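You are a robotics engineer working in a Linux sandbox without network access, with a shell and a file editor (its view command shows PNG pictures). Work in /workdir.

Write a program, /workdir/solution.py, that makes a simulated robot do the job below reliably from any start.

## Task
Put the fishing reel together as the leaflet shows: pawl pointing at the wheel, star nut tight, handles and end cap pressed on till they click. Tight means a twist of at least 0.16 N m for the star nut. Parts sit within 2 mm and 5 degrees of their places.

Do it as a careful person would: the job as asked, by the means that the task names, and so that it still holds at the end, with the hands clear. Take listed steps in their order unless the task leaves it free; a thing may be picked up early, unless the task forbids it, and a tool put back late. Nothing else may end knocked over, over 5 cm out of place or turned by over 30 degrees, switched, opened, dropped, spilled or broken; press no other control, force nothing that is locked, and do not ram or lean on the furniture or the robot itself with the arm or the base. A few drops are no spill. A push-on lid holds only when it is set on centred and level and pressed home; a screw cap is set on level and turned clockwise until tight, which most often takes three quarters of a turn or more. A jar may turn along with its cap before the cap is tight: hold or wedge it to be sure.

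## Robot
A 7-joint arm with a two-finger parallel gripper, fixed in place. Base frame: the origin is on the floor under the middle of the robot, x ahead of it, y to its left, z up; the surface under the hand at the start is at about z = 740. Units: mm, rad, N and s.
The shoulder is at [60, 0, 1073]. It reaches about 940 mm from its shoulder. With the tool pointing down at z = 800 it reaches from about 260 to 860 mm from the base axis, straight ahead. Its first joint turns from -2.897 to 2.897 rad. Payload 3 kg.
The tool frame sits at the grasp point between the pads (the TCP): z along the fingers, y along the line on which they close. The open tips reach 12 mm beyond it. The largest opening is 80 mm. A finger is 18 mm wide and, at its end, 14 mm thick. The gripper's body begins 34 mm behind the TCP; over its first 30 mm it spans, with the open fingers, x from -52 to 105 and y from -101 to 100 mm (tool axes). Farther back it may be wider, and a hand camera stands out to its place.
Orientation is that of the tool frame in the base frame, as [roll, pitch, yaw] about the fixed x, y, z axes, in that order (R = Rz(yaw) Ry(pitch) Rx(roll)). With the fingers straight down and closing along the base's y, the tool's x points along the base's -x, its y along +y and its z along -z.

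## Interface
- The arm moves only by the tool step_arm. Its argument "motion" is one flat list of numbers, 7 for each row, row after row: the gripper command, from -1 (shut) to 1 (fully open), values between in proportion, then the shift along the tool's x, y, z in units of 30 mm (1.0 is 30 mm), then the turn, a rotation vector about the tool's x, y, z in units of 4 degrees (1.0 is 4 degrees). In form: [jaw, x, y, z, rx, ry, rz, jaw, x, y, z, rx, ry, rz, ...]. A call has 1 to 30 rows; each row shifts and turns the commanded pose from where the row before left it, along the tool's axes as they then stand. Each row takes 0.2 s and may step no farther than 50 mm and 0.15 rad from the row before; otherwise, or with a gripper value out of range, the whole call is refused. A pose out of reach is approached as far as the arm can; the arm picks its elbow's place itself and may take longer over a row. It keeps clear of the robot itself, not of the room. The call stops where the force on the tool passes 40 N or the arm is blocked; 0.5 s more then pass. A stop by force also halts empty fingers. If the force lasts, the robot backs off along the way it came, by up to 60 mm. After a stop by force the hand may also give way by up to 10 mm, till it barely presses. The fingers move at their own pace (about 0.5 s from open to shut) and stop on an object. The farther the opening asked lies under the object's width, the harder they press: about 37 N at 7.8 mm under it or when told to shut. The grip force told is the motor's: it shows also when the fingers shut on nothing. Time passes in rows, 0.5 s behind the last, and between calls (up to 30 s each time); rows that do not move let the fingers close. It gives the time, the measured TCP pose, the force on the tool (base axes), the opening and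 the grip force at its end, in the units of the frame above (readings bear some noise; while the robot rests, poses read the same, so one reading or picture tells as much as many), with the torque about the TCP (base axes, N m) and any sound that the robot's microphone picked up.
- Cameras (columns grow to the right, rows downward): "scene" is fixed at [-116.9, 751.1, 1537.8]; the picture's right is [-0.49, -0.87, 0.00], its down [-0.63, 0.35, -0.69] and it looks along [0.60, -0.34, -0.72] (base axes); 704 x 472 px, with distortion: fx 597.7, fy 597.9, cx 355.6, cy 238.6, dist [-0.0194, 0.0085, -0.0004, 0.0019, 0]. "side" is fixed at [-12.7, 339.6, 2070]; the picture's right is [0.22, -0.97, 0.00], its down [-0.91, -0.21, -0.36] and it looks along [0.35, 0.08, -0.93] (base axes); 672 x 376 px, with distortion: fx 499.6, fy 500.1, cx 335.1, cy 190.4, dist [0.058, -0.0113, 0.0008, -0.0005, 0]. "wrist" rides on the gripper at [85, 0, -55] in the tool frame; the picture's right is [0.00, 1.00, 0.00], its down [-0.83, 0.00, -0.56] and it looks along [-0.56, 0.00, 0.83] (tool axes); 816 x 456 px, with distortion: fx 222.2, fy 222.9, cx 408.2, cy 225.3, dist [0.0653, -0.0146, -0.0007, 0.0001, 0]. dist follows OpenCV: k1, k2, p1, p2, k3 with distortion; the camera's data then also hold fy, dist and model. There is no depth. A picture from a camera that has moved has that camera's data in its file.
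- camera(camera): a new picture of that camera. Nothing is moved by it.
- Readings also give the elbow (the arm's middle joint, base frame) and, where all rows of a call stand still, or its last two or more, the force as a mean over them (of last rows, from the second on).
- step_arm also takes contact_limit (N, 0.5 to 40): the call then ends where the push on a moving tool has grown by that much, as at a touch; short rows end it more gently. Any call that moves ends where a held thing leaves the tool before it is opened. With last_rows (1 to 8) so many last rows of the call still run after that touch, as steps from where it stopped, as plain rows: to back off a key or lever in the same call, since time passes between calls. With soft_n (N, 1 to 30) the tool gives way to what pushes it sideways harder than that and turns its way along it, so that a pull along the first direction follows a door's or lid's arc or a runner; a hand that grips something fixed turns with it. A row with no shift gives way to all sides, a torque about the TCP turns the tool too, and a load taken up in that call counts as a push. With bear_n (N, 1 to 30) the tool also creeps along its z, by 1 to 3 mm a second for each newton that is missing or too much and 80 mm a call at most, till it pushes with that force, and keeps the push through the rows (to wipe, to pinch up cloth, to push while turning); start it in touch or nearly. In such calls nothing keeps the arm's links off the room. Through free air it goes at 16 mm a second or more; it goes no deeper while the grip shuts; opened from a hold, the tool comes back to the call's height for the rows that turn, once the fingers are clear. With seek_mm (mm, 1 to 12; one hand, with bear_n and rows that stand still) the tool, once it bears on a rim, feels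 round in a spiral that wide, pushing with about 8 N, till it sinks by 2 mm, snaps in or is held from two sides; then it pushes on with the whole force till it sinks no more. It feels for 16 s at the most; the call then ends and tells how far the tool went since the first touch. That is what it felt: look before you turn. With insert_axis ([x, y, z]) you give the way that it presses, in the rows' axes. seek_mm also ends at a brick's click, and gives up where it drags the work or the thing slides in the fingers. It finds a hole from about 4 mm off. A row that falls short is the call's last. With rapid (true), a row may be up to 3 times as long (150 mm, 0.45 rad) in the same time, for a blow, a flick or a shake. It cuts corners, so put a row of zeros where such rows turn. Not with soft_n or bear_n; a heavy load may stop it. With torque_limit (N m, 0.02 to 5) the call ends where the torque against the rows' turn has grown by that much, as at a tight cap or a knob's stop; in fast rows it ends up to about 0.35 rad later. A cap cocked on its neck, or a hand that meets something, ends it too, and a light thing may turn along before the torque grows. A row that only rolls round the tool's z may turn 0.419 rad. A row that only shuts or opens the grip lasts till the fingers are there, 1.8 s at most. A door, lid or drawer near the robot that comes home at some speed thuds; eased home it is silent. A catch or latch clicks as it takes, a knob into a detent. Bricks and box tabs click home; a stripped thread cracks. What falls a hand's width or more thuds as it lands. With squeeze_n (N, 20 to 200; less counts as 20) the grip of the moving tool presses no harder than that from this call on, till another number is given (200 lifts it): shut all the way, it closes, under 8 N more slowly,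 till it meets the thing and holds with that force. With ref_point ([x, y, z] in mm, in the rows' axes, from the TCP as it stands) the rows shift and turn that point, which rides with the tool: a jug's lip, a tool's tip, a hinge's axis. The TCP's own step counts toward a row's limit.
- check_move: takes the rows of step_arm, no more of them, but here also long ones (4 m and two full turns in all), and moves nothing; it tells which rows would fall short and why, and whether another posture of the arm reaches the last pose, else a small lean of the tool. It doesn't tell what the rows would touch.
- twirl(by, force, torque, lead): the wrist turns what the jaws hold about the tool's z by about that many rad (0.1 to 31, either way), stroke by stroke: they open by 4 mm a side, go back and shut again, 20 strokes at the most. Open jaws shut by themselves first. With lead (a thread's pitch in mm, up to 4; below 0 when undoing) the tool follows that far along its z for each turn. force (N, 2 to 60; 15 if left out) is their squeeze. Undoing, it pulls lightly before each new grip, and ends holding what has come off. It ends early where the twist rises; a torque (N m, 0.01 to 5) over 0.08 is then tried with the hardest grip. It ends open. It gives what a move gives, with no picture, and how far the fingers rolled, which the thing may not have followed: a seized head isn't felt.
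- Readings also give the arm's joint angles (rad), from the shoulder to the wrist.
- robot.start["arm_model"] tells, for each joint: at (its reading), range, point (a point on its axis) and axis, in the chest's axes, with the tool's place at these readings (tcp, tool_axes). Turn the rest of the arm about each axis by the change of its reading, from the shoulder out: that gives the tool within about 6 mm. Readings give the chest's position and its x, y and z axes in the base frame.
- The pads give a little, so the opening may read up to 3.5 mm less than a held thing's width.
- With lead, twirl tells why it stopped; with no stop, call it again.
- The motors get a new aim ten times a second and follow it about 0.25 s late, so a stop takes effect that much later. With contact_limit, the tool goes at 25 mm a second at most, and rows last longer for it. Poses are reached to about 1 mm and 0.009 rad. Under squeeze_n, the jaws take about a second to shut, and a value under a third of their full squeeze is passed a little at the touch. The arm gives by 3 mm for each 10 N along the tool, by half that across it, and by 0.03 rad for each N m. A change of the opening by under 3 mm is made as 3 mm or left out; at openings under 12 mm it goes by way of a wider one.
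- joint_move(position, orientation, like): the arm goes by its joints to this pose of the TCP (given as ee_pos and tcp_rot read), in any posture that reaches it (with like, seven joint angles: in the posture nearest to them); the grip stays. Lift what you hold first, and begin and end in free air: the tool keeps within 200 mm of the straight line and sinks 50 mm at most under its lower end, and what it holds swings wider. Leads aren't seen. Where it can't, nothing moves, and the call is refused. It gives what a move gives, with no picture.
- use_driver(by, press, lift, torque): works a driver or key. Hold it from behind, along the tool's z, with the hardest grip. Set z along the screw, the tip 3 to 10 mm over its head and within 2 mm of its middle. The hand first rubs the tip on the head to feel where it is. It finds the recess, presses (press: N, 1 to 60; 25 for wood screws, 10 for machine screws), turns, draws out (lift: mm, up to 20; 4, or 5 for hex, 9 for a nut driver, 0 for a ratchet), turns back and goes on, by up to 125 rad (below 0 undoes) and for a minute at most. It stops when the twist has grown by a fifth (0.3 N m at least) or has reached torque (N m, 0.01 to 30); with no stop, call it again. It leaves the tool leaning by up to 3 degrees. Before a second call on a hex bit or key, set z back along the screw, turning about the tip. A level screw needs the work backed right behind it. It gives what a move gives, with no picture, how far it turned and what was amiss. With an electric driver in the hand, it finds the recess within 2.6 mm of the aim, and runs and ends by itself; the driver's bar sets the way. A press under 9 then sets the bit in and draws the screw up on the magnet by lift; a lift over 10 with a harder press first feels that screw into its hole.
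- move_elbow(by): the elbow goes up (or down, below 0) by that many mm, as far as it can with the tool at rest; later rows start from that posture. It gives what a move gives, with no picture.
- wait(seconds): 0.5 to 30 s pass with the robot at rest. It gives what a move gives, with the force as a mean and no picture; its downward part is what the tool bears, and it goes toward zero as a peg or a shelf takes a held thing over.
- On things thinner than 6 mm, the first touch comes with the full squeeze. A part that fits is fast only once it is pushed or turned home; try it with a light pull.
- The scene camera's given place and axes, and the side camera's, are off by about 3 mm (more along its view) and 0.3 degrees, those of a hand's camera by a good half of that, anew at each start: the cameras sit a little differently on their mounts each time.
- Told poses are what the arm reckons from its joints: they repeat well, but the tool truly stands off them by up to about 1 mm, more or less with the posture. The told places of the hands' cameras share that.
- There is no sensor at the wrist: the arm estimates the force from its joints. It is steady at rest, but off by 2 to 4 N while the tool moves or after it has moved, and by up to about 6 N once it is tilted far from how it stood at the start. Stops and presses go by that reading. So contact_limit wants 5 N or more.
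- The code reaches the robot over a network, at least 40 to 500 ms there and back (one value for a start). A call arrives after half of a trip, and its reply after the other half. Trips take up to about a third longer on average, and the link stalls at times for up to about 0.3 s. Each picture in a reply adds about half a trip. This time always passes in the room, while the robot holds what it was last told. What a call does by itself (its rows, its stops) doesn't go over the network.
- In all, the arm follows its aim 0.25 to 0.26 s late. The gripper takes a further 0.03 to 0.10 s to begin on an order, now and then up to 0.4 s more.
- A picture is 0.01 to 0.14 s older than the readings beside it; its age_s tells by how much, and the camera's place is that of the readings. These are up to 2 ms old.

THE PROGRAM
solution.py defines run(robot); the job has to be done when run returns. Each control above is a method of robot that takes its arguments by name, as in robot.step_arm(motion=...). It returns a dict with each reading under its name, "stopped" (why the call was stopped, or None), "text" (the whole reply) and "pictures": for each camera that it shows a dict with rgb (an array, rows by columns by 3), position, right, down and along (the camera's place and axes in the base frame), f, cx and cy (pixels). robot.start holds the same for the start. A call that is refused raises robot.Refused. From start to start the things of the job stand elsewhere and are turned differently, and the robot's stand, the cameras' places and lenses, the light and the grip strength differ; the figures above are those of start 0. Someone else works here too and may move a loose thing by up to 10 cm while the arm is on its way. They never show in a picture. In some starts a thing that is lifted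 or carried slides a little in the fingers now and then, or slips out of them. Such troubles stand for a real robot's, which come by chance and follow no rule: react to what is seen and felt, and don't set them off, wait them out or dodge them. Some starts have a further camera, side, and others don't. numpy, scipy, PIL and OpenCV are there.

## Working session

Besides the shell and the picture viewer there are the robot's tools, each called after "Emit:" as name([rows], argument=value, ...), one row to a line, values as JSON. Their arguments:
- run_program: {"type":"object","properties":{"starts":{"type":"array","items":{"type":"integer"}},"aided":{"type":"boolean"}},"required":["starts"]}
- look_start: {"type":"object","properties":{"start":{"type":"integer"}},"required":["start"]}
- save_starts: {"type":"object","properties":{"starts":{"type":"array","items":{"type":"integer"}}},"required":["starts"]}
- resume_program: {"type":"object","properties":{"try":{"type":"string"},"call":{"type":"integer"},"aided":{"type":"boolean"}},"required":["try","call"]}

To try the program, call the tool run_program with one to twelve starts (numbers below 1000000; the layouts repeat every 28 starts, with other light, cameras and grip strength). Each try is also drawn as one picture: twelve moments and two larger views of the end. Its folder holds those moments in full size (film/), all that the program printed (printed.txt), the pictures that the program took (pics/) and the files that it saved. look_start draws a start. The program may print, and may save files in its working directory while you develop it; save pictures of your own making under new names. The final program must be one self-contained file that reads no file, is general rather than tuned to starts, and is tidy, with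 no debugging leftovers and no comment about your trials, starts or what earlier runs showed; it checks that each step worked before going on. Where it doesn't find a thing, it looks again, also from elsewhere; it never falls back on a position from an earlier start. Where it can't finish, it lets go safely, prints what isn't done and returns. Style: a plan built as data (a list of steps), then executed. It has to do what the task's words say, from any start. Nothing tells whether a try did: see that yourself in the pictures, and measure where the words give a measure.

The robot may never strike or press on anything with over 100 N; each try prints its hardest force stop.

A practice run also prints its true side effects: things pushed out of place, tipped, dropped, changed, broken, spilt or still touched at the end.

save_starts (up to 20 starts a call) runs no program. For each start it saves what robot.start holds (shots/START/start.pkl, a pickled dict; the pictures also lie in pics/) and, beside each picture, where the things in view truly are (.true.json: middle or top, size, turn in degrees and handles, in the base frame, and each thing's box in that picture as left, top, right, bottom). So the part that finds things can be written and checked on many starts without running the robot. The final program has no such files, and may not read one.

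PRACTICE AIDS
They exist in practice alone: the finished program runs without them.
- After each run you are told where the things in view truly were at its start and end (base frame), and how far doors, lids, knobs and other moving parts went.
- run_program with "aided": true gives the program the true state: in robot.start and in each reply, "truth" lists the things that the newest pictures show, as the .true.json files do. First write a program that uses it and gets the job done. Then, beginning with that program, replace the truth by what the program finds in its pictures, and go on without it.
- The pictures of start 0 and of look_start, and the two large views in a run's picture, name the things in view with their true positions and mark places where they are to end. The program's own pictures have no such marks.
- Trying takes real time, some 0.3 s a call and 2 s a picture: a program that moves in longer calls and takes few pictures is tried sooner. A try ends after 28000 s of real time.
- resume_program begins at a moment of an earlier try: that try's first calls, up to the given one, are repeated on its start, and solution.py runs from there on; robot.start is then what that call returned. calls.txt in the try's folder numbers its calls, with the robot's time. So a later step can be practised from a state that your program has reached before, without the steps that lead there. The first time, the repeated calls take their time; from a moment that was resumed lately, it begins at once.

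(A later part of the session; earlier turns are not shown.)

```bash
cd /workdir && cat src/b_models.py src/c_vision.py | head -c 29500
```

```text
# ---------------------------------------------------------------- models

# Colours as (mean, spread) of [log red/green, log blue/green, log green], less the table's.
# Some have several means: matt, gleaming and shaded, or from afar and from close by.
BRASS = [(0.64, -0.86, 0.15), (0.42, -0.58, 0.85), (0.76, -1.15, -0.40)], (0.15, 0.26, 0.60)
BLACK = [(0.35, 0.00, -0.45), (0.42, -0.02, -0.95)], (0.12, 0.10, 0.40)
RED = [(1.30, -0.12, -0.30), (1.50, -0.22, -1.10)], (0.30, 0.14, 0.50)
STEEL = (0.40, -0.04, 0.35), (0.11, 0.13, 0.60)
CREAM = (0.42, -0.11, 0.63), (0.11, 0.13, 0.42)
LEATHER = [(0.68, -0.60, 0.35), (0.77, -0.70, 0.27)], (0.10, 0.14, 0.40)
SEAL = [(0.85, -0.06, 0.05), (1.20, -0.20, -0.28), (1.30, -0.28, -0.95)], (0.25, 0.12, 0.50)
VARNISH = [(0.88, -0.42, -0.26), (0.85, -0.47, -0.70)], (0.20, 0.20, 0.40)
WOOD = (0.66, -0.44, 0.00), (0.12, 0.14, 0.55)
BLUE = (0.14, 0.18, -0.12), (0.14, 0.07, 0.50)
TABLE = (0.00, 0.00, 0.00), (0.16, 0.10, 0.60)
PAPER = (0.42, -0.16, 0.20), (0.12, 0.14, 0.60)

TABLE_TOP = 740.0
RIDGES, RACK_TOP, RIDGE_TOP = (-50, 0, 50), 7.5, 15.0
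SPINDLE_TOP = np.array([0.0, 0.0, 140.0])
PAWL_PIN = np.array([0.0, -41.7, 45.5])
HANDLE_PINS = {'right pin': np.array([-54.2, 0.0, 46.5]), 'left pin': np.array([54.2, 0.0, 46.5])}
CAMERA = np.array([85.0, 0.0, -55.0])


def disc_shape(radius, height, rings, colour, paint_radius, wall_shows=True):
    shape = Shape().drum(radius, 0, height, outlined=wall_shows).rings(height, radius, *rings)
    if wall_shows:
        shape.rings(0, radius)
    return shape.paint(colour, level(circle(paint_radius), height), np.r_[circle(radius + 7), circle(1, 5)])


def wheel_shape():
    shape = Shape().drum(18.5, 0, 9.8, outlined=False).rings(0.3, 19.1).rings(9.8, 18.5, 6)
    return shape.paint(BRASS, level(circle(12), 10), np.r_[circle(26), circle(1, 5)])


def pawl_shape():
    turn = np.radians(np.linspace(69.5, 290.5, 14))
    outline = np.r_[7.15 * np.c_[np.cos(turn), np.sin(turn)], [[20.4, 0]]]
    shape = Shape().drum(7.15, 0, 11.6).block(outline, 0, 11.6)
    shape.loop(level(outline, 11.6)).loop(level(outline, 0))
    shape.rings(11.6, 3.45).rings(0, 3.45).line((20.4, 0, 0), (20.4, 0, 11.6))
    face = [(6, 0), (7, 2), (7, -2), (9, 0), (11, 0), (13, 0), (2, 5), (2, -5)]
    core = [(0, 3), (0, -3), (2, 0), (4, 3), (4, -3), (6, 0)]
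    return shape.paint(RED, np.r_[level(face, 11.6), level(core, 2)], circle(21, at=(5, 0)))


def nut_shape():
    shape, outline = Shape().drum(16.1, 0, 12.3, outlined=False).rings(12.3, 5.25), []
    lobe = [(15.4, -4.8), (22.4, -4), (23.9, -2), (23.9, 2), (22.4, 4), (15.4, 4.8), (13.9, 8)]
    for yaw in range(0, 360, 60):
        corners = apply(frame(yaw=yaw), level(lobe, 12.3))
        shape.block(corners[:6, :2], 0, 12.3)
        outline.extend(corners)
    face = np.r_[circle(10.5, 12), circle(19, 6)]
    return shape.loop(np.array(outline)).paint(STEEL, level(face, 12.3), np.r_[circle(31), circle(1, 5)])


def pin_shape(shape, at):
    """Adds one of the spool's pins."""
    return shape.drum(2.8, 28.7, 46, at).rings(46, 2.1, at=at).rings(28.7, 2.8, at=at)


def spool_shape():
    shape = Shape(2.5).drum(70.3, 0, 28.7, outlined=False).drum(20.9, 28.7, 42.9, outlined=False)
    shape.rings(28.7, 70.3).rings(42.9, 20.9, 14.45)
    shape.spacing = 1.2
    for pin in HANDLE_PINS.values():
        pin_shape(shape, pin[:2])
    return shape.paint(VARNISH, level(np.r_[circle(40), circle(63)], 28.7), circle(90))


def knob_shape(shape, at, foot):
    """Adds a handle that stands upright."""
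    for low, high, radius, top_radius in ((0, 19, 10.6, 10.6), (19, 27.3, 10.6, 11.9), (27.3, 31, 11.9, 8.2)):
        shape.drum(radius, foot + low, foot + high, at, top_radius)
    return shape.rings(foot, 10.4, 3.4, at=at).rings(foot + 27.3, 11.9, at=at).rings(foot + 31, 8.2, at=at)


def handle_shape():
    """The origin is at the mouth of the hole; z points to the head."""
    core = [(0, y, z) for y in (-5, 0, 5) for z in (7, 13, 19, 25)]
    return knob_shape(Shape(), (0, 0), 0).paint(CREAM, core, circle(27))


@functools.lru_cache(maxsize=None)
def marks_shape(covered):
    """What shows the spool's turn: its pins, with handles on the first so many of them."""
    shape = Shape()
    for index, pin in enumerate(HANDLE_PINS.values()):
        knob_shape(shape, pin[:2], 30) if index < covered else pin_shape(shape, pin[:2])
    return shape


def cap_shape():
    shape = Shape(mouth=6.15).drum(8.8, 0, 13.8).drum(8.8, 13.8, 18, top_radius=5)
    shape.rings(0, 8.8, shape.mouth).rings(8, 8.8).rings(13.8, 8.8).rings(18, 5)
    return shape.paint(BRASS, level(np.r_[circle(4, 6), circle(1.5, 3)], 15), np.r_[circle(15), circle(20)])


def base_shape():
    """The origin is on the table under the spindle; x points to the foot at the back."""
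    board = rectangle(-84.8, 100.1, -85.1, 85.1)
    shape = Shape(3).block(board, 0, 28).loop(level(board, 28)).drum(72, 28, 35, outlined=False).rings(35, 72)
    shape.rings(28, 72).block(rectangle(88, 93, -36, 36), 28, 46).block(rectangle(70, 90, -10, 10), 28, 35)
    shape.spacing = 1.2
    shape.drum(9, 35, 39.5, outlined=False).rings(39.5, 9).drum(4.75, 39.5, SPINDLE_TOP[2]).rings(SPINDLE_TOP[2], 4)
    shape.drum(2.5, 35, PAWL_PIN[2], PAWL_PIN[:2], outlined=False)
    for x in (-9.5, 9.5):
        guide = rectangle(x - 1.6, x + 1.6, -50.1, -33.2)
        shape.block(guide, 35, 38.4).loop(level(guide, 38.4))
    wood = [(x, y) for x in (-76, -60, 60, 76, 92) for y in (-62, 62, -78, 78)] + [(-79, 0), (0, 79), (0, -79)]
    beside = [(x, y) for x in (-70, 0, 90) for y in (-110, 110)]
    return shape.paint(BLUE, level(circle(58), 35)).paint(WOOD, level(wood, 28), beside)


def rack_shape():
    board = rectangle(-30, 30, -80, 80)
    shape = Shape(3).block(board, 0, RACK_TOP).loop(level(board, RACK_TOP))
    for y in RIDGES:
        shape.block(rectangle(-25, 25, y - 3.5, y + 3.5), RACK_TOP, RIDGE_TOP)
    wood = [(x, y) for x in (-22, 0, 22) for y in (-73, -25, 25, 73)]
    beside = [(x, y) for x in (-42, 42) for y in (-60, -20, 20, 60)] + [(0, -90), (0, 90)]
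    return shape.paint(WOOD, level(wood, RACK_TOP), beside)


def leaflet_shape():
    """The origin is the middle of the lower edge; the sheet leans back along x."""
    sheet = np.array([[0, -210, 3], [0, 210, 3], [112, 210, 265], [112, -210, 265]], float)
    shape = Shape(6).solid(np.r_[sheet, sheet + [8, 0, 0]]).block(rectangle(0, 190, -210, 210), 0, 4).loop(sheet)
    across = np.linspace(-200, 200, 21)
    before = [(-12, y) for y in across] + [(8, y) for y in (-245, -235, -225, 225, 235, 245)]
    return shape.paint(PAPER, [(x, y, 12) for x in (5, 12) for y in across], before)


@functools.lru_cache(maxsize=None)
def hand_shape(opening):
    """The gripper, its camera and the wrist, in the tool's axes."""
    shape = Shape()
    for side in (-1, 1):
        tip = [(x, y, z) for x in (-9, 9) for y in (0, 14) for z in (-6, 12)]
        shank = [(x, y, z) for x in (-10.5, 10.5) for y, z in ((8, -6), (15, -5), (26, -21), (26, -34), (11, -34))]
        for corners in (tip, shank):
            shape.solid((np.array(corners, float) + [0, opening / 2, 0]) * [1, side, 1])
    shape.solid(np.r_[level(rectangle(-22, 22, -101, 101), -34), level(rectangle(-32, 32, -102, 102), -62),
                      level(rectangle(-32, 32, -102, 102), -100)])
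    return shape


def body_shape():
    """What rides on the hand outside the camera's view."""
    shape = Shape().block(rectangle(-54, -28, -45, 45), -90, -38).drum(62, -265, -100, outlined=False)
    camera = [(x, y, z) for y in (-45, 45) for x, z in ((95, -49), (106, -60), (90, -95), (70, -64))]
    return shape.solid(camera).block(rectangle(30, 90, -30, 30), -125, -75)


def pad_shape(opening):
    """The edges of the two dark pads, on which the hand's camera is calibrated."""
    lines = np.array([[(8.8, 9.43, -4), (8.8, 9.43, 7.5)], [(-7, 8.42, -5.47), (7, 8.42, -5.47)],
                      [(8.8, 1, 9.5), (8.8, 8, 9.5)], [(8.8, 1.5, -5.47), (8.8, 7.5, -5.47)],
                      [(8.8, 14.39, -3.5), (8.8, 14.39, 7.5)]]) + [0, opening / 2, 0]
    shape = Shape(0.9)
    for start, end in np.r_[lines, lines * [1, -1, 1]]:
        shape.line(start, end)
    return shape


@dataclass(eq=False)
class Kind:
    """A sort of thing. period: the turn after which it looks the same, 0 if it is round.
    width: between the pads. hold: how high over its foot the grasp point belongs.
    tilts: the least, the best and the greatest tilt of the tool against its axis.
    can_lie: whether it can be taken from its side. flank: the bearing of the side on which it would lie.
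    grip_period: the turn from one way of gripping it to the next.
    leans: in which it may rest, on its side or its head."""
    name: str
    shape: Shape
    period: float = 0.0
    height: float = 0.0
    width: float = 0.0
    hold: float = 13.0
    tilts: tuple = (-25, 0, 28)
    can_lie: bool = False
    flank: float = 0.0
    grip_period: float = 15.0
    leans: tuple = (87.5,)

    def yaws(self, step):
        return np.arange(0, self.period or 1, step)

    def middle(self, thing):
        return apply(thing.pose, UP * self.height / 2)

    def is_on_edge(self, thing):
        return lean_of(thing.pose) > 60 and not self.can_lie

    def stances(self, step, fallen=False):
        """The poses in which it rests on a level surface at the origin, in groups that look alike."""
        groups = [[frame(yaw=yaw) for yaw in self.yaws(step)]]
        for lean in self.leans if fallen else self.leans[:self.can_lie]:
            tipped = frame(pitch=lean) @ frame(-UP * self.height / 2, -self.flank)
            tipped[2, 3] -= apply(tipped, self.shape.skin)[:, 2].min()
            poses = [frame(yaw=yaw) @ tipped for yaw in np.arange(0, 360, step)]
            groups += [[tipped]] if lean == 180 else np.array_split(poses, 4 if fallen else 2)
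        return groups

    def leanings(self):
        """The poses in which it is propped on an edge, with its rim on a level surface, in groups of like slope."""
        return [[frame(UP * self.width / 2 * np.sin(np.radians(lean)), way, lean) @ frame(yaw=yaw)
                 for lean in leans for way in range(0, 360, 15) for yaw in self.yaws(15)]
                for leans in ((10, 15, 20), (25, 30), (35, 40))]


BODY = body_shape()
BASE = Kind('reel base', base_shape(), 360)
RACK = Kind('rack', rack_shape(), 180)
LEAFLET = Kind('leaflet', leaflet_shape(), 360)
WHEEL = Kind('click wheel', wheel_shape(), 0, 10, 37)
PAWL = Kind('pawl', pawl_shape(), 360, 12, 14, 19.5, (24, 28, 30), flank=69.5, grip_period=360)
BEARING = Kind('bearing', disc_shape(13, 7.7, [10.7, 8.1, 5.5], SEAL, 9.4, False), 0, 8, 26, 14)
SPOOL = Kind('spool', spool_shape(), 180, 43, 42, 46, (-12, 0, 24))
WASHER = Kind('washer', disc_shape(14.9, 3.2, [5.55], LEATHER, 10.5, False), 0, 4, 30, 10)
COLLAR = Kind('collar', disc_shape(16.8, 8.7, [5.7], BLACK, 11.5), 0, 9, 34)
NUT = Kind('star nut', nut_shape(), 60, 13, 44, flank=30, grip_period=60)
HANDLE = Kind('handle', handle_shape(), 0, 31, 22, 22.5, (-10, 55, 62), can_lie=True, leans=(87.5, 180))
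CAP = Kind('end cap', cap_shape(), 0, 18, 18, 14.5, (-25, 0, 62), can_lie=True, leans=(90, 134, 180))
PARTS = (SPOOL, WHEEL, PAWL, BEARING, WASHER, COLLAR, NUT, HANDLE, CAP)


# ---------------------------------------------------------------- pictures

LIKELY, CREDIBLE, SURE, CERTAIN = 0.3, 0.38, 0.45, 0.62     # scores of a sighting
WHITE = np.log(255 + 8)


class View:
    """A picture with its camera, and the things that are known to stand in its way."""

    def __init__(self, picture, screens=(), shift=(0, 0, 0), table_tone=(0, 0, 0)):
        self.axes = np.array([picture['right'], picture['down'], picture['along']], float)
        self.eye = np.array(picture['position'], float) + np.dot(shift, self.axes)
        self.focal = np.array([picture['f'], picture.get('fy', picture['f'])])
        self.middle = np.array([picture['cx'], picture['cy']])
        self.distortion = picture.get('dist', [0] * 5)
        self.screens = list(screens)
        image = cv2.GaussianBlur(np.asarray(picture['rgb'], np.float32), (0, 0), 0.6)
        self.size = np.array(image.shape[1::-1])
        across, down = (cv2.Scharr(image, cv2.CV_32F, *way) / 32 for way in ((1, 0), (0, 1)))
        self.slopes = np.dstack([(a * b).mean(2) for a, b in ((across, across), (across, down), (down, down))])
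        self.light = cv2.GaussianBlur(image.mean(2), (0, 0), 2.5) + 40
        red, green, blue = np.moveaxis(np.log(image + 8), 2, 0)
        self.tones = np.dstack([red - green, blue - green, green])
        self.table_tone = np.array(table_tone, float)

    def project(self, points):
        local = (points - self.eye) @ self.axes.T
        depth = np.maximum(local[..., 2], 1e-3)
        x, y = np.clip(local[..., 0] / depth, -2, 2), np.clip(local[..., 1] / depth, -2, 2)
        k1, k2, p1, p2, k3 = self.distortion
        r2 = np.minimum(x * x + y * y, 5.0)
        scale = 1 + r2 * (k1 + r2 * (k2 + r2 * k3))
        bent = np.stack([x * scale + 2 * p1 * x * y + p2 * (r2 + 2 * x * x),
                         y * scale + p1 * (r2 + 2 * y * y) + 2 * p2 * x * y], -1)
        return bent * self.focal + self.middle

    def sees(self, points, screens=()):
        pixels = self.project(points)
        seen = ((pixels > 3) & (pixels < self.size - 4)).all(1) & ((points - self.eye) @ self.axes[2] > 10)
        for thing in (*self.screens, *screens):
            seen[seen] = thing.shape.entry(thing.pose, self.eye, points[seen]) >= 1
        return seen

    @staticmethod
    def sample(image, pixels):
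        """Reads an image at a 2-D array of pixel positions."""
        return cv2.remap(image, pixels.astype(np.float32), None, cv2.INTER_LINEAR, borderMode=cv2.BORDER_REPLICATE)

    def find_table_tone(self):
        """The colour of the blue-green table top, to which all other colours are referred."""
        tones = self.tones[::4, ::4].reshape(-1, 3)
        cloth = tones[(tones[:, 0] < -0.2) & (np.abs(tones[:, 1]) < 0.2)]
        return np.median(cloth if len(cloth) > 100 else tones, axis=0)

    def tones_at(self, points):
        return self.sample(self.tones, self.project(points)) - self.table_tone

    def likeness(self, colour, points):
        """From 0 to 1: how like the colour the picture is at a 2-D array of points. Where the red is at its brightest,
        it may fall somewhat short."""
        (means, spread), tones = colour, self.tones_at(points)
        reddest = WHITE - tones[..., 2] - self.table_tone[2] - self.table_tone[0]
        shown = [mean - np.multiply.outer(np.clip(mean[0] - reddest, 0, 0.3), [1, 0, 0])
                 for mean in np.atleast_2d(means)]
        return np.exp(-0.5 * np.min([(((tones - mean) / spread) ** 2).sum(-1) for mean in shown], axis=0))

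    def contrast(self, pixels, normals):
        """The strength of edges across the normals, in grey values per pixel, and the same from 0 to 1."""
        xx, xy, yy = np.moveaxis(self.sample(self.slopes, pixels), -1, 0)
        nx, ny = normals[..., 0], normals[..., 1]
        power = np.maximum(xx * nx * nx + 2 * xy * nx * ny + yy * ny * ny, 0)
        strength = np.sqrt(power)
        aligned = power / (xx + yy + 1e-6)
        return strength, aligned ** 2 * strength / (strength + 0.03 * self.sample(self.light, pixels))

    def trace(self, thing, screens=()):
        """The thing's visible edge points: in the room, in the picture, their normals there, and px per mm.
        Points that fall together in the picture count once."""
        points, tangents = thing.shape.edges(thing.pose, self.eye)
        seen = np.flatnonzero(self.sees(points, (thing, *screens)))
        cells = np.round(self.project(points[seen]) / self.focal * np.linalg.norm(thing.place - self.eye))
        seen = seen[np.unique(cells @ [1, 1j], return_index=True)[1]]
        points, tangents = points[seen], tangents[seen]
        pixels = self.project(points)
        motion = np.stack([self.project(points + 0.1 * axis) - pixels for axis in np.eye(3)], -1) / 0.1
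        along = unit(np.einsum('nij,nj->ni', motion, tangents))
        return points, pixels, np.c_[-along[:, 1], along[:, 0]], motion


def search(shape, poses, shifts, views, screens=()):
    """Tries every pose with every shift and gives the thing whose edges lie best in the views."""
    best_score, best_pose = -1.0, poses[0]
    for pose in poses:
        total, count = np.zeros(len(shifts)), 8.0
        for view in views:
            points, pixels, normals, motion = view.trace(Thing(shape, pose), screens)
            if len(points):
                total += view.contrast(pixels + np.einsum('nij,sj->sni', motion, shifts), normals)[1].sum(1)
                count += len(points)
        if total.max() / count > best_score:
            best_score, best_pose = total.max() / count, frame(shifts[total.argmax()]) @ pose
    return Thing(shape, best_pose)


def nearest_edges(view, pixels, normals, reach):
    """For each point, how far along its normal the likeliest edge lies (px), and how clear that edge is."""
    steps = np.arange(-reach - 0.5, reach + 0.6, 0.25)
    strength, clearness = view.contrast(pixels[:, None] + steps[:, None] * normals[:, None], normals[:, None])
    strength = cv2.GaussianBlur(strength, (7, 1), 1.5)
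    before, here, after = strength[:, :-2], strength[:, 1:-1], strength[:, 2:]
    merit = clearness[:, 1:-1] * ((here > before) & (here >= after))
    rows = np.arange(len(pixels))
    best = (merit * np.sqrt(here) * np.exp(-(steps[1:-1] / reach) ** 2)).argmax(1)
    a, b, c = before[rows, best], here[rows, best], after[rows, best]
    return steps[best + 1] + 0.125 * np.clip((c - a) / (2 * b - a - c + 1e-6), -1, 1), merit[rows, best]


def fit(thing, views, slack, screens=(), axes=np.eye(3), reaches=(3, 3, 2, 1.5, 1.25, 1.25)):
    """Moves the thing onto its edges in the views. slack tells how far it may be off along and about
    the axes. Gives the fitted thing and the share of its edges that were found."""
    scale = np.r_[slack[:3], np.radians(slack[3:])]
    state, pose, support = np.zeros(6), thing.pose, 0.0
    for reach in reaches:
        matrix, pull, found, count = np.eye(6), -state, 0.0, 8.0
        for view in views:
            points, pixels, normals, motion = view.trace(Thing(thing.shape, pose), screens)
            if len(points):
                offsets, clearness = nearest_edges(view, pixels, normals, reach)
                rates = np.einsum('ni,nij->nj', normals, motion)
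                rates = np.c_[rates @ axes, np.cross(points - pose[:3, 3], rates) @ axes] * scale
                weights = 3 * clearness ** 2 / (1 + (offsets / (0.35 * reach)) ** 2)
                matrix += rates.T @ (rates * weights[:, None])
                pull = pull + rates.T @ (weights * offsets)
                found += ((clearness > 0.35) & (np.abs(offsets) < 0.8)).sum()
                count += len(points)
        state = state + np.linalg.solve(matrix, pull)
        pose = thing.pose.copy()
        pose[:3, 3] += axes @ (state * scale)[:3]
        pose[:3, :3] = Rotation.from_rotvec(axes @ (state * scale)[3:]).as_matrix() @ pose[:3, :3]
        support = found / count
    return Thing(thing.shape, pose), support


def colour_match(thing, view, screens):
    """From 0 to 1: how well a part's colour shows in the view; a third of its points is enough.
    A mouth that faces the camera has to be dark."""
    (colour, points, _), = thing.shape.paints
    points = apply(thing.pose, points)
    points = points[view.sees(points, screens)]
    match = min(1.0, 3 * view.likeness(colour, points[None]).mean()) if len(points) else 0.0
    if thing.shape.mouth and thing.pose[:3, 2] @ unit(thing.place - view.eye) > 0.3:
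        mouth = apply(thing.pose, level(circle(0.55 * thing.shape.mouth), 0))
        brightness = np.median(view.tones_at(mouth[None])[..., 2])
        match *= np.interp(brightness, (-1.2, -0.7), (1, 0.6))
    return match


def breadth(thing, view, screens):
    """From 0.5 to 1: edges that lie along one line in the picture, as any stray edge does, count half."""
    pixels = view.trace(thing, screens)[1]
    if len(pixels) < 3:
        return 0.5
    length, width = np.linalg.svd(pixels - pixels.mean(0), compute_uv=False)
    return np.interp(width / length, (0.1, 0.3), (0.5, 1))


def ground_height(spots, things):
    """The height of whatever is uppermost at the spots."""
    floor = level(spots, TABLE_TOP)
    depth = np.ones(len(floor))
    for thing in things:
        near = np.linalg.norm(spots - thing.place[:2], axis=1) < np.linalg.norm(thing.shape.skin, axis=1).max()
        entry = thing.shape.entry(thing.pose, floor[near] + 300 * UP, floor[near], shrink=0)
        depth[near] = np.minimum(depth[near], entry)
    return TABLE_TOP + 300 * (1 - depth)


class Chart:
    """The table seen from above, put together from several views."""
    CELL = 2.5

    def __init__(self, views, middle, extent, supports=(), screens=()):
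        self.views, self.screens = views, (*supports, *screens)
        self.grid = lattice(-extent, extent, -extent, extent, self.CELL) + middle[:2]
        spots, size = self.grid.reshape(-1, 2), self.grid.shape[:2]
        self.ground = maximum_filter(ground_height(spots, supports).reshape(size), 5)
        coarse = np.dstack([self.grid, self.ground + 12])[::2, ::2]
        masks = [view.sees(coarse.reshape(-1, 3), self.screens).reshape(coarse.shape[:2]) for view in views]
        self.masks = [cv2.resize(mask.astype(np.float32), size[::-1]) for mask in masks]
        cloth = cv2.morphologyEx((self.likeness(TABLE, 0) > 0.4).astype(np.uint8), cv2.MORPH_OPEN, np.ones((9, 9)))
        hull = cv2.convexHull(cv2.findNonZero(cloth if cloth.any() else cloth + 1))
        self.on_table = cv2.fillConvexPoly(np.zeros(size, np.uint8), hull, 1)
        self.table_outline = self.grid[hull[:, 0, 1], hull[:, 0, 0]].astype(np.float32)

    def likeness(self, colour, height):
        points = np.dstack([self.grid, self.ground + height])
        total = sum(view.likeness(colour, points) * mask for view, mask in zip(self.views, self.masks))
        return (total / np.maximum(sum(self.masks), 1)).astype(np.float32)

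    def response(self, image, inside, outside):
        """At every cell, the image's mean over the offsets inside less its mean over those outside."""
        reach = int(np.abs(np.r_[inside, outside]).max() / self.CELL) + 2
        kernel = np.zeros((2 * reach + 1,) * 2, np.float32)
        for offsets, sign in ((inside, 1), (outside, -1)):
            np.add.at(kernel, tuple((offsets / self.CELL + reach).round().astype(int).T), sign / max(len(offsets), 1))
        return cv2.filter2D(image, -1, kernel, borderType=cv2.BORDER_CONSTANT)

    def peaks(self, kind, poses, count):
        """Where the kind's colours show best in one of these poses."""
        images = [self.likeness(colour, apply(poses[0], inside)[:, 2].mean())
                  for colour, inside, _ in kind.shape.paints]
        best, choice = np.zeros(self.ground.shape), np.zeros(self.ground.shape, int)
        for index, pose in enumerate(poses):
            turn = frame(yaw=heading(pose[:3, 1]) - 90)
            responses = [self.response(image, apply(pose, inside)[:, :2], apply(turn, level(outside, 0))[:, :2])
                         for image, (_, inside, outside) in zip(images, kind.shape.paints)]
            score = np.prod(np.maximum(responses, 0), axis=0) * self.on_table
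            choice[score > best] = index
            best = np.maximum(best, score)
        best **= 1 / len(images)
        cells = np.argwhere((best == maximum_filter(best, 9)) & (best > 0.1))
        cells = sorted(map(tuple, cells), key=lambda cell: -best[cell])[:count]
        return [(best[cell], frame((*self.grid[cell], self.ground[cell])), poses[choice[cell]]) for cell in cells]

    def find_base(self):
        """The reel's base, which is set up with its front to the robot; None if it is not seen."""
        bearing = heading(self.grid.mean((0, 1)))
        found = self.find(BASE, 1, [[frame(yaw=bearing + turn) for turn in range(-87, 88, 6)]])
        return next((base for score, base in found if score > LIKELY), None)

    def find(self, kind, count=3, stances=None):
        """The likeliest sightings of a kind of thing, as (score, thing), best first."""
        found = []
        shifts = level(lattice(-7.5, 7.5, -7.5, 7.5, 1.5).reshape(-1, 2), 0)
        for poses in stances or kind.stances(6 if kind.period == 180 else 15):
            for strength, spot, stance in self.peaks(kind, poses, count + 1):
                nearby = poses if kind in PARTS else [frame(yaw=turn) @ stance for turn in np.arange(-4.5, 5, 1.5)]
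                thing = search(kind.shape, [spot @ pose for pose in nearby], shifts, self.views, self.screens)
                thing, support = fit(thing, self.views, (3, 3, kind in PARTS, 0, 0, 5), self.screens)
                found.append((np.sqrt(strength * support), thing))
        best = []
        for score, thing in sorted(found, key=lambda sighting: -sighting[0]):
            if all(np.linalg.norm(kind.middle(thing) - kind.middle(other)) > 18 for _, other in best):
                best.append((score, thing))
        return best[:count]
```

```bash
cd /workdir && cat src/e_bench.py
```

```text
# ---------------------------------------------------------------- the bench

class Bench:
    """What is known to be on the table. The poses of the mounted parts are in the base's axes."""

    def __init__(self):
        self.base = self.rack = self.leaflet = self.table_outline = None
        self.loose = {kind: [] for kind in PARTS}
        self.mounted, self.home, self.fallen = {}, [], set()

    def on_reel(self, step):
        return Thing(step.part.shape, self.base.pose @ self.mounted[step])

    def mount(self, step, thing):
        self.mounted[step] = np.linalg.inv(self.base.pose) @ thing.pose

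    def unmount(self, step):
        self.mounted.pop(step, None)
        self.home = [other for other in self.home if other is not step]

    def seated(self, step):
        """Notes that the step's part is home."""
        yaw = self.on_reel(step).yaw
        if step.facing is not None:
            yaw -= step.part.period * round(self.turn_of(step, 360) / step.part.period)
        self.mount(step, Thing(step.part.shape, frame(self.seat(step), yaw)))
        self.home += [step] * (step not in self.home)
        if not self.missing(step.part):
            self.loose[step.part] = []

    def turn_of(self, step, period):
        """How far the step's part is turned from the way that it is to face."""
        return wrap(self.on_reel(step).yaw - self.base.yaw - step.facing, period)

    @property
    def spool_step(self):
        return next((step for step in self.home if step.part is SPOOL), None)

    def fixed(self, but=None):
        return [self.base, self.rack, self.leaflet, *(self.on_reel(step) for step in self.mounted if step is not but)]

    def things(self, but=None):
        loose = [thing for things in self.loose.values() for thing in things if thing is not but]
        return self.fixed(but) + loose

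    def cloud(self, but=None):
        return np.concatenate([apply(thing.pose, thing.shape.skin) for thing in self.things(but)])

    def note(self, kind, thing):
        """A loose part has been measured: it takes the place of all that was sighted there, but for what it lies on."""
        for other, things in self.loose.items():
            things[:] = [old for old in things if old.heights[1] < thing.heights[0] + 2 or (
                np.linalg.norm(other.middle(old) - kind.middle(thing)) > 16
                and old.shape.gap(old.pose, kind.middle(thing)[None]) > 0)]
        self.loose[kind].insert(0, thing)

    def missing(self, kind):
        return sum(step.part is kind and step not in self.mounted for step in PLAN)

    def dropped(self, kind, place):
        """A part has fallen from a place: it is sought under there first, and may have landed on its side."""
        self.fallen.add(kind)
        ground = ground_height(place[None, :2], self.fixed())[0]
        self.loose[kind].insert(0, Thing(kind.shape, frame((*place[:2], ground))))

    def is_on_base(self, kind, thing):
        return self.base.shape.gap(self.base.pose, level(kind.middle(thing)[None, :2], TABLE_TOP + 14)) < 0

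    def is_free(self, kind, thing):
        """Whether a sighting can be of a loose part: on the reel only after a fall, and not where one is mounted."""
        return (kind in self.fallen or not self.is_on_base(kind, thing)) and all(
            np.linalg.norm((kind.middle(thing) - self.on_reel(step).place)[:2]) > 16 for step in self.mounted)

    def taken(self, kind, thing):
        """A part is in the hand, so that its other sightings on the reel were false."""
        self.loose[kind] = [other for other in self.loose[kind]
                            if other is not thing and not self.is_on_base(kind, other)]

    def post(self, step):
        """The top of the spindle or pin that the step's part goes on."""
        if step.post in HANDLE_PINS:
            return apply(self.on_reel(self.spool_step).pose, HANDLE_PINS[step.post])
        return apply(self.base.pose, SPINDLE_TOP if step.post == 'spindle' else PAWL_PIN)

    def seat(self, step):
        """Where the foot of the step's part belongs."""
        return np.r_[self.post(step)[:2], TABLE_TOP + step.seat]

    def ridges(self):
        return [self.rack.pose @ frame((0, y, RIDGE_TOP)) for y in RIDGES]

    def supports(self, kind):
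        """What a part may rest on: the fixed things, or after a fall also the spool and the other parts,
        if they are where they seem."""
        others = [thing for other, things in self.loose.items() if other is not kind for thing in things]
        spool = [thing for thing in others if thing.shape is SPOOL.shape][:1]
        return [self.fixed() + spool, self.fixed() + others] if kind in self.fallen else [self.fixed()]

    def rests(self, kind, spot):
        """The ways in which a part near a spot may rest, as (height of the ground, poses that look alike)."""
        spots = spot[:2] + np.r_[circle(5, 6), circle(11, 12), circle(17, 18)]
        heights = np.unique(np.round([ground_height(spots, things) for things in self.supports(kind)], 1))
        heights = heights[np.diff(heights, append=np.inf) > 0.6][:6]
        propped = list(itertools.product(heights[:-1], kind.leanings())) if kind.width > 2 * kind.height else []
        return [(height, poses) for height in heights for poses in kind.stances(15, kind in self.fallen)] + propped

    def bears(self, kind, thing):
        """Whether a part in this pose neither cuts into what is under it nor would fall."""
        foot = np.concatenate([circle(share * kind.width / 2, int(40 * share)) for share in (0.4, 0.7, 0.95)])
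        points = apply(thing.pose, np.r_[kind.shape.skin, level(foot, 0)])

        def rests_on(things):
            gaps = points[:, 2] - ground_height(points[:, :2], things)
            feet = (points[gaps < 2.5, :2] - kind.middle(thing)[:2]).astype(np.float32)
            return (np.percentile(gaps, 8) > -2.5 and len(feet) > 0
                    and cv2.pointPolygonTest(cv2.convexHull(feet), (0, 0), True) > -5)
        return any(map(rests_on, self.supports(kind)))

    def clearance(self, pose, opening, cloud, load=None, floor=-np.inf):
        """The gap between the hand, with its load, and the table's things; the fingers may come down to floor."""
        tool, hand = tool_frame(pose), hand_shape(round(opening))
        gap = min(BODY.gap(tool, cloud), hand.gap(tool, cloud[cloud[:, 2] > floor]),
                  apply(tool, BODY.skin)[:, 2].min() - TABLE_TOP)
        if floor < TABLE_TOP:
            gap = min(gap, apply(tool, hand.skin)[:, 2].min() - TABLE_TOP)
        if load:
            gap = min(gap, load.shape.gap(tool @ load.pose, cloud),
                      apply(tool @ load.pose, load.shape.skin)[:, 2].min() - TABLE_TOP)
        return gap

    def hides(self, pose, spot):
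        """Whether a spot is out of the camera's sight from this pose of the tool."""
        eye = apply(tool_frame(pose), CAMERA)
        return any(thing.shape.entry(thing.pose, eye, spot[None])[0] < 1 for thing in self.fixed())

    def room(self, spots, but=None):
        """How far each spot is from the table's edge and from its things, the high ones counting as nearer."""
        cloud = self.cloud(but)
        nearer = np.minimum(cloud[:, 2] - TABLE_TOP, 50)
        return np.array([min(np.min(np.linalg.norm(cloud[:, :2] - spot[:2], axis=1) - nearer),
                             cv2.pointPolygonTest(self.table_outline, tuple(spot[:2]), True)) for spot in spots])

    def free_spots(self, near):
        """Spots on the table with room for the hand all round, the nearest first."""
        spots = lattice(-700, 700, -700, 700, 25).reshape(-1, 2)
        spots = spots[np.abs(np.linalg.norm(spots, axis=1) - 520) < 130]
        cost = np.linalg.norm(spots - near[:2], axis=1) - 10 * np.minimum(self.room(spots), 70)
        return level(spots[np.argsort(cost)], TABLE_TOP)


# ---------------------------------------------------------------- seeing

class Eye:
    """Finds and measures things with the hand's camera."""

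    def __init__(self, arm, bench):
        self.arm, self.bench = arm, bench
        self.shift, self.table_tone, self.base_fits = np.zeros(3), np.zeros(3), 0

    def look(self):
        hand = Thing(hand_shape(round(self.arm.width)), self.arm.tool)
        return View(self.arm.picture(), [hand], self.shift, self.table_tone)

    def in_hand(self):
        return [self.arm.held] if self.arm.load else []

    def calibrate(self):
        """Finds where the camera truly sits from the open fingers in its picture; tells whether they were seen."""
        view, tool = View(self.arm.picture()), self.arm.tool
        shifts = np.array(list(itertools.product(np.arange(-5.6, 5.7, 0.7), repeat=3)))
        pads, support = fit(search(pad_shape(self.arm.width), [tool], shifts, [view]), [view], (5, 5, 5, 0, 0, 0))
        self.shift, self.table_tone = view.axes @ (tool[:3, 3] - pads.place), view.find_table_tone()
        return support >= 0.5

    def find_fixtures(self, views, middle):
        """Finds the base, the rack and the leaflet behind them; tells whether all were seen."""
        bench, chart = self.bench, Chart(views, middle, 600)
        base, racks = chart.find_base(), [rack for score, rack in chart.find(RACK, 1) if score > CREDIBLE]
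        if not (base and racks) or np.linalg.norm(racks[0].place - base.place) < 115:
            return False
        facing = [[frame(yaw=base.yaw + turn) for turn in range(-30, 31, 5)]]
        for _, leaflet in chart.find(LEAFLET, 4, facing):
            if 100 < apply(np.linalg.inv(base.pose), leaflet.place)[0] < 330:
                sideways = np.outer(np.arange(-80, 81, 1.5), leaflet.pose[:3, 1])
                leaflet = search(LEAFLET.shape, [leaflet.pose], sideways, views)
                bench.leaflet = fit(leaflet, views, (3, 3, 0, 0, 0, 1))[0]
                bench.base, bench.rack, bench.table_outline = base, racks[0], chart.table_outline
                return True
        return False

    def chart(self, views, middle, extent):
        base, rack, leaflet, *mounted = self.bench.fixed()
        return Chart(views, middle, extent, [base, rack, *mounted], [leaflet])

    def refit(self, thing, view, screens):
        """A thing that stands level, measured anew; None where it is not seen."""
        shifts = level(lattice(-3, 3, -3, 3, 0.75).reshape(-1, 2), 0)
        thing = search(thing.shape, [thing.pose], shifts, [view], screens)
        thing, support = fit(thing, [view], (1.5, 1.5, 0, 0, 0, 1.5), screens)
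        return thing if support > 0.3 else None

    def refit_base(self, view):
        """Measures the base anew. One view tells little of the distance, so that is averaged over all."""
        bench, ahead = self.bench, towards_yaw(self.arm.pose[3])
        base = self.refit(bench.base, view, [*bench.fixed()[1:], *self.in_hand()])
        if base:
            self.base_fits += 1
            farther = (base.place - bench.base.place) @ ahead
            bench.base = Thing(base.shape, frame(-ahead * farther * (1 - 1 / self.base_fits)) @ base.pose)

    def refit_spool(self, view):
        """Measures the spool's turn by its pins and handles, the next of which may be on or not.
        Tells whether it was seen."""
        bench, spool = self.bench, self.bench.on_reel(self.bench.spool_step)
        handles = [step for step in bench.home if step.post in HANDLE_PINS]
        screens = [*self.in_hand(),
                   *(bench.on_reel(step) for step in bench.home if step not in (*handles, bench.spool_step))]
        turned = [spool.pose @ frame(yaw=turn) for turn in range(-60, 61)]
        shifts = np.outer(np.arange(-2, 2.1, 1), towards_yaw(self.arm.pose[3]))
        marks = [search(marks_shape(covered), turned, shifts, [view], screens)
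                 for covered in range(len(handles), min(len(handles) + (not self.arm.load), 2) + 1)]
        found, support = max((fit(thing, [view], (0.5, 0.5, 0, 0, 0, 2), screens) for thing in marks),
                             key=lambda fitted: fitted[1])
        if support > LIKELY:
            bench.mount(bench.spool_step, Thing(spool.shape, frame(spool.place, found.yaw)))
            for step in handles:
                bench.seated(step)
        return support > LIKELY

    def measure(self, kind, spot, views):
        """The part that rests near a spot, as (score, thing). The last view is the newest."""
        screens, best = self.bench.fixed(), (0.0, None)
        views = [view for view in views[:-1]
                 if np.linalg.norm(spot - view.eye) < 220 and view.sees(spot[None], screens)] + views[-1:]
        wide, narrow = (level(lattice(-reach, reach, -reach, reach, 1).reshape(-1, 2), 0) for reach in (12, 1))
        for height, poses in self.bench.rests(kind, spot):
            thing = search(kind.shape, [frame((*spot[:2], height)) @ pose for pose in poses], wide, views, screens)
            middle, lean = kind.middle(thing), lean_of(thing.pose)
            turns = range(-9, 10, 3) if 5 < lean < 175 else kind.yaws(3)
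            turned = [frame(middle, turn) @ frame(-middle) @ thing.pose for turn in turns]
            thing = search(kind.shape, turned, narrow, views, screens)
            rocking = 2.5 if 5 < lean < 60 else 0.1
            fits = [fit(thing, [view], (2, 2, 0.03, rocking, rocking, 5), screens) for view in views]
            score = np.mean([support * colour_match(fitted, view, screens) * breadth(fitted, view, screens)
                             for (fitted, support), view in zip(fits, views)])
            thing = fits[-1][0]
            sight, afloat = thing.place - views[-1].eye, thing.heights[0] - height
            thing.pose[:3, 3] -= sight * afloat / sight[2]
            if score > best[0] and self.bench.bears(kind, thing):
                best = score, thing
        return best

    def locate(self, kind, guess, views):
        """The likeliest part of this kind at the guess or else not far from it, as (score, thing)."""
        bench, spot = self.bench, kind.middle(guess)
        if np.linalg.norm(spot - bench.rack.place) < 120:
            bench.rack = self.refit(bench.rack, views[-1], bench.things(bench.rack)[2:]) or bench.rack
        found = [self.measure(kind, spot, views)]
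        if found[0][0] < SURE:
            others = [other for _, other in self.chart(views[-1:], spot, 150).find(kind, 2)
                      if bench.is_free(kind, other)]
            found += [self.measure(kind, kind.middle(other), views) for other in others]
        return max(found, key=lambda sighting: sighting[0])

    def measure_load(self, view):
        """Measures how the held part lies between the fingers: much as it was, unless it has plainly slid or swung.
        Tells whether it was seen."""
        tool, held, kind, screens = self.arm.tool, self.arm.held, self.arm.kind, self.bench.fixed()
        axes = np.c_[unit(tool[:3, 0] * [1, 1, 0]), tool[:3, 1], UP]
        shifts = lattice(-1.5, 1.5, -3, 3, 0.5).reshape(-1, 2) @ axes.T[1:]
        thing = search(kind.shape, [held.pose], shifts, [view], screens)
        held = Thing(kind.shape, frame((thing.place - held.place) * [1, 1, 0]) @ held.pose)
        thing, support = fit(thing, [view], (0.3, 0.3, 2, 0, 1, 2), screens, axes)
        middle = frame(kind.middle(held), self.arm.pose[3])
        swung = [middle @ frame(pitch=pitch) @ np.linalg.inv(middle) @ held.pose for pitch in range(-40, 41, 4)]
        slid = search(kind.shape, swung, lattice(-6, 6, -9, 4.5, 0.75).reshape(-1, 2) @ axes.T[::2], [view], screens)
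        slid, slid_support = fit(slid, [view], (1, 0.3, 1, 0, 3, 2), screens, axes)
        if (slid_support > support + 0.2
                and colour_match(slid, view, screens) > 0.8 * colour_match(thing, view, screens)):
            thing, support = slid, slid_support
        if support > 0.25:
            self.arm.load = Thing(kind.shape, np.linalg.inv(tool) @ thing.pose)
        return support > 0.25

    def inspect(self, step, view):
        """The step's part as it sits on its post; None if it is not there."""
        bench, kind = self.bench, step.part
        self.refit_base(view)
        bench.unmount(step)
        seat, screens = bench.seat(step), bench.fixed()
        heights = np.arange(0, bench.post(step)[2] - seat[2] + 3, 6)
        shifts = lattice(-2, 2, -3, 3, 0.5).reshape(-1, 2) @ [view.axes[0], UP]
        poses = [frame(seat + UP * height, yaw) for height in heights for yaw in kind.yaws(3)]
        thing = search(kind.shape, poses, shifts, [view], screens)
        thing, support = fit(thing, [view], (0.2, 0.2, 2, 1, 1, 5), screens)
        if support * colour_match(thing, view, screens) < LIKELY:
            return None
        bench.mount(step, thing)
        return thing
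```

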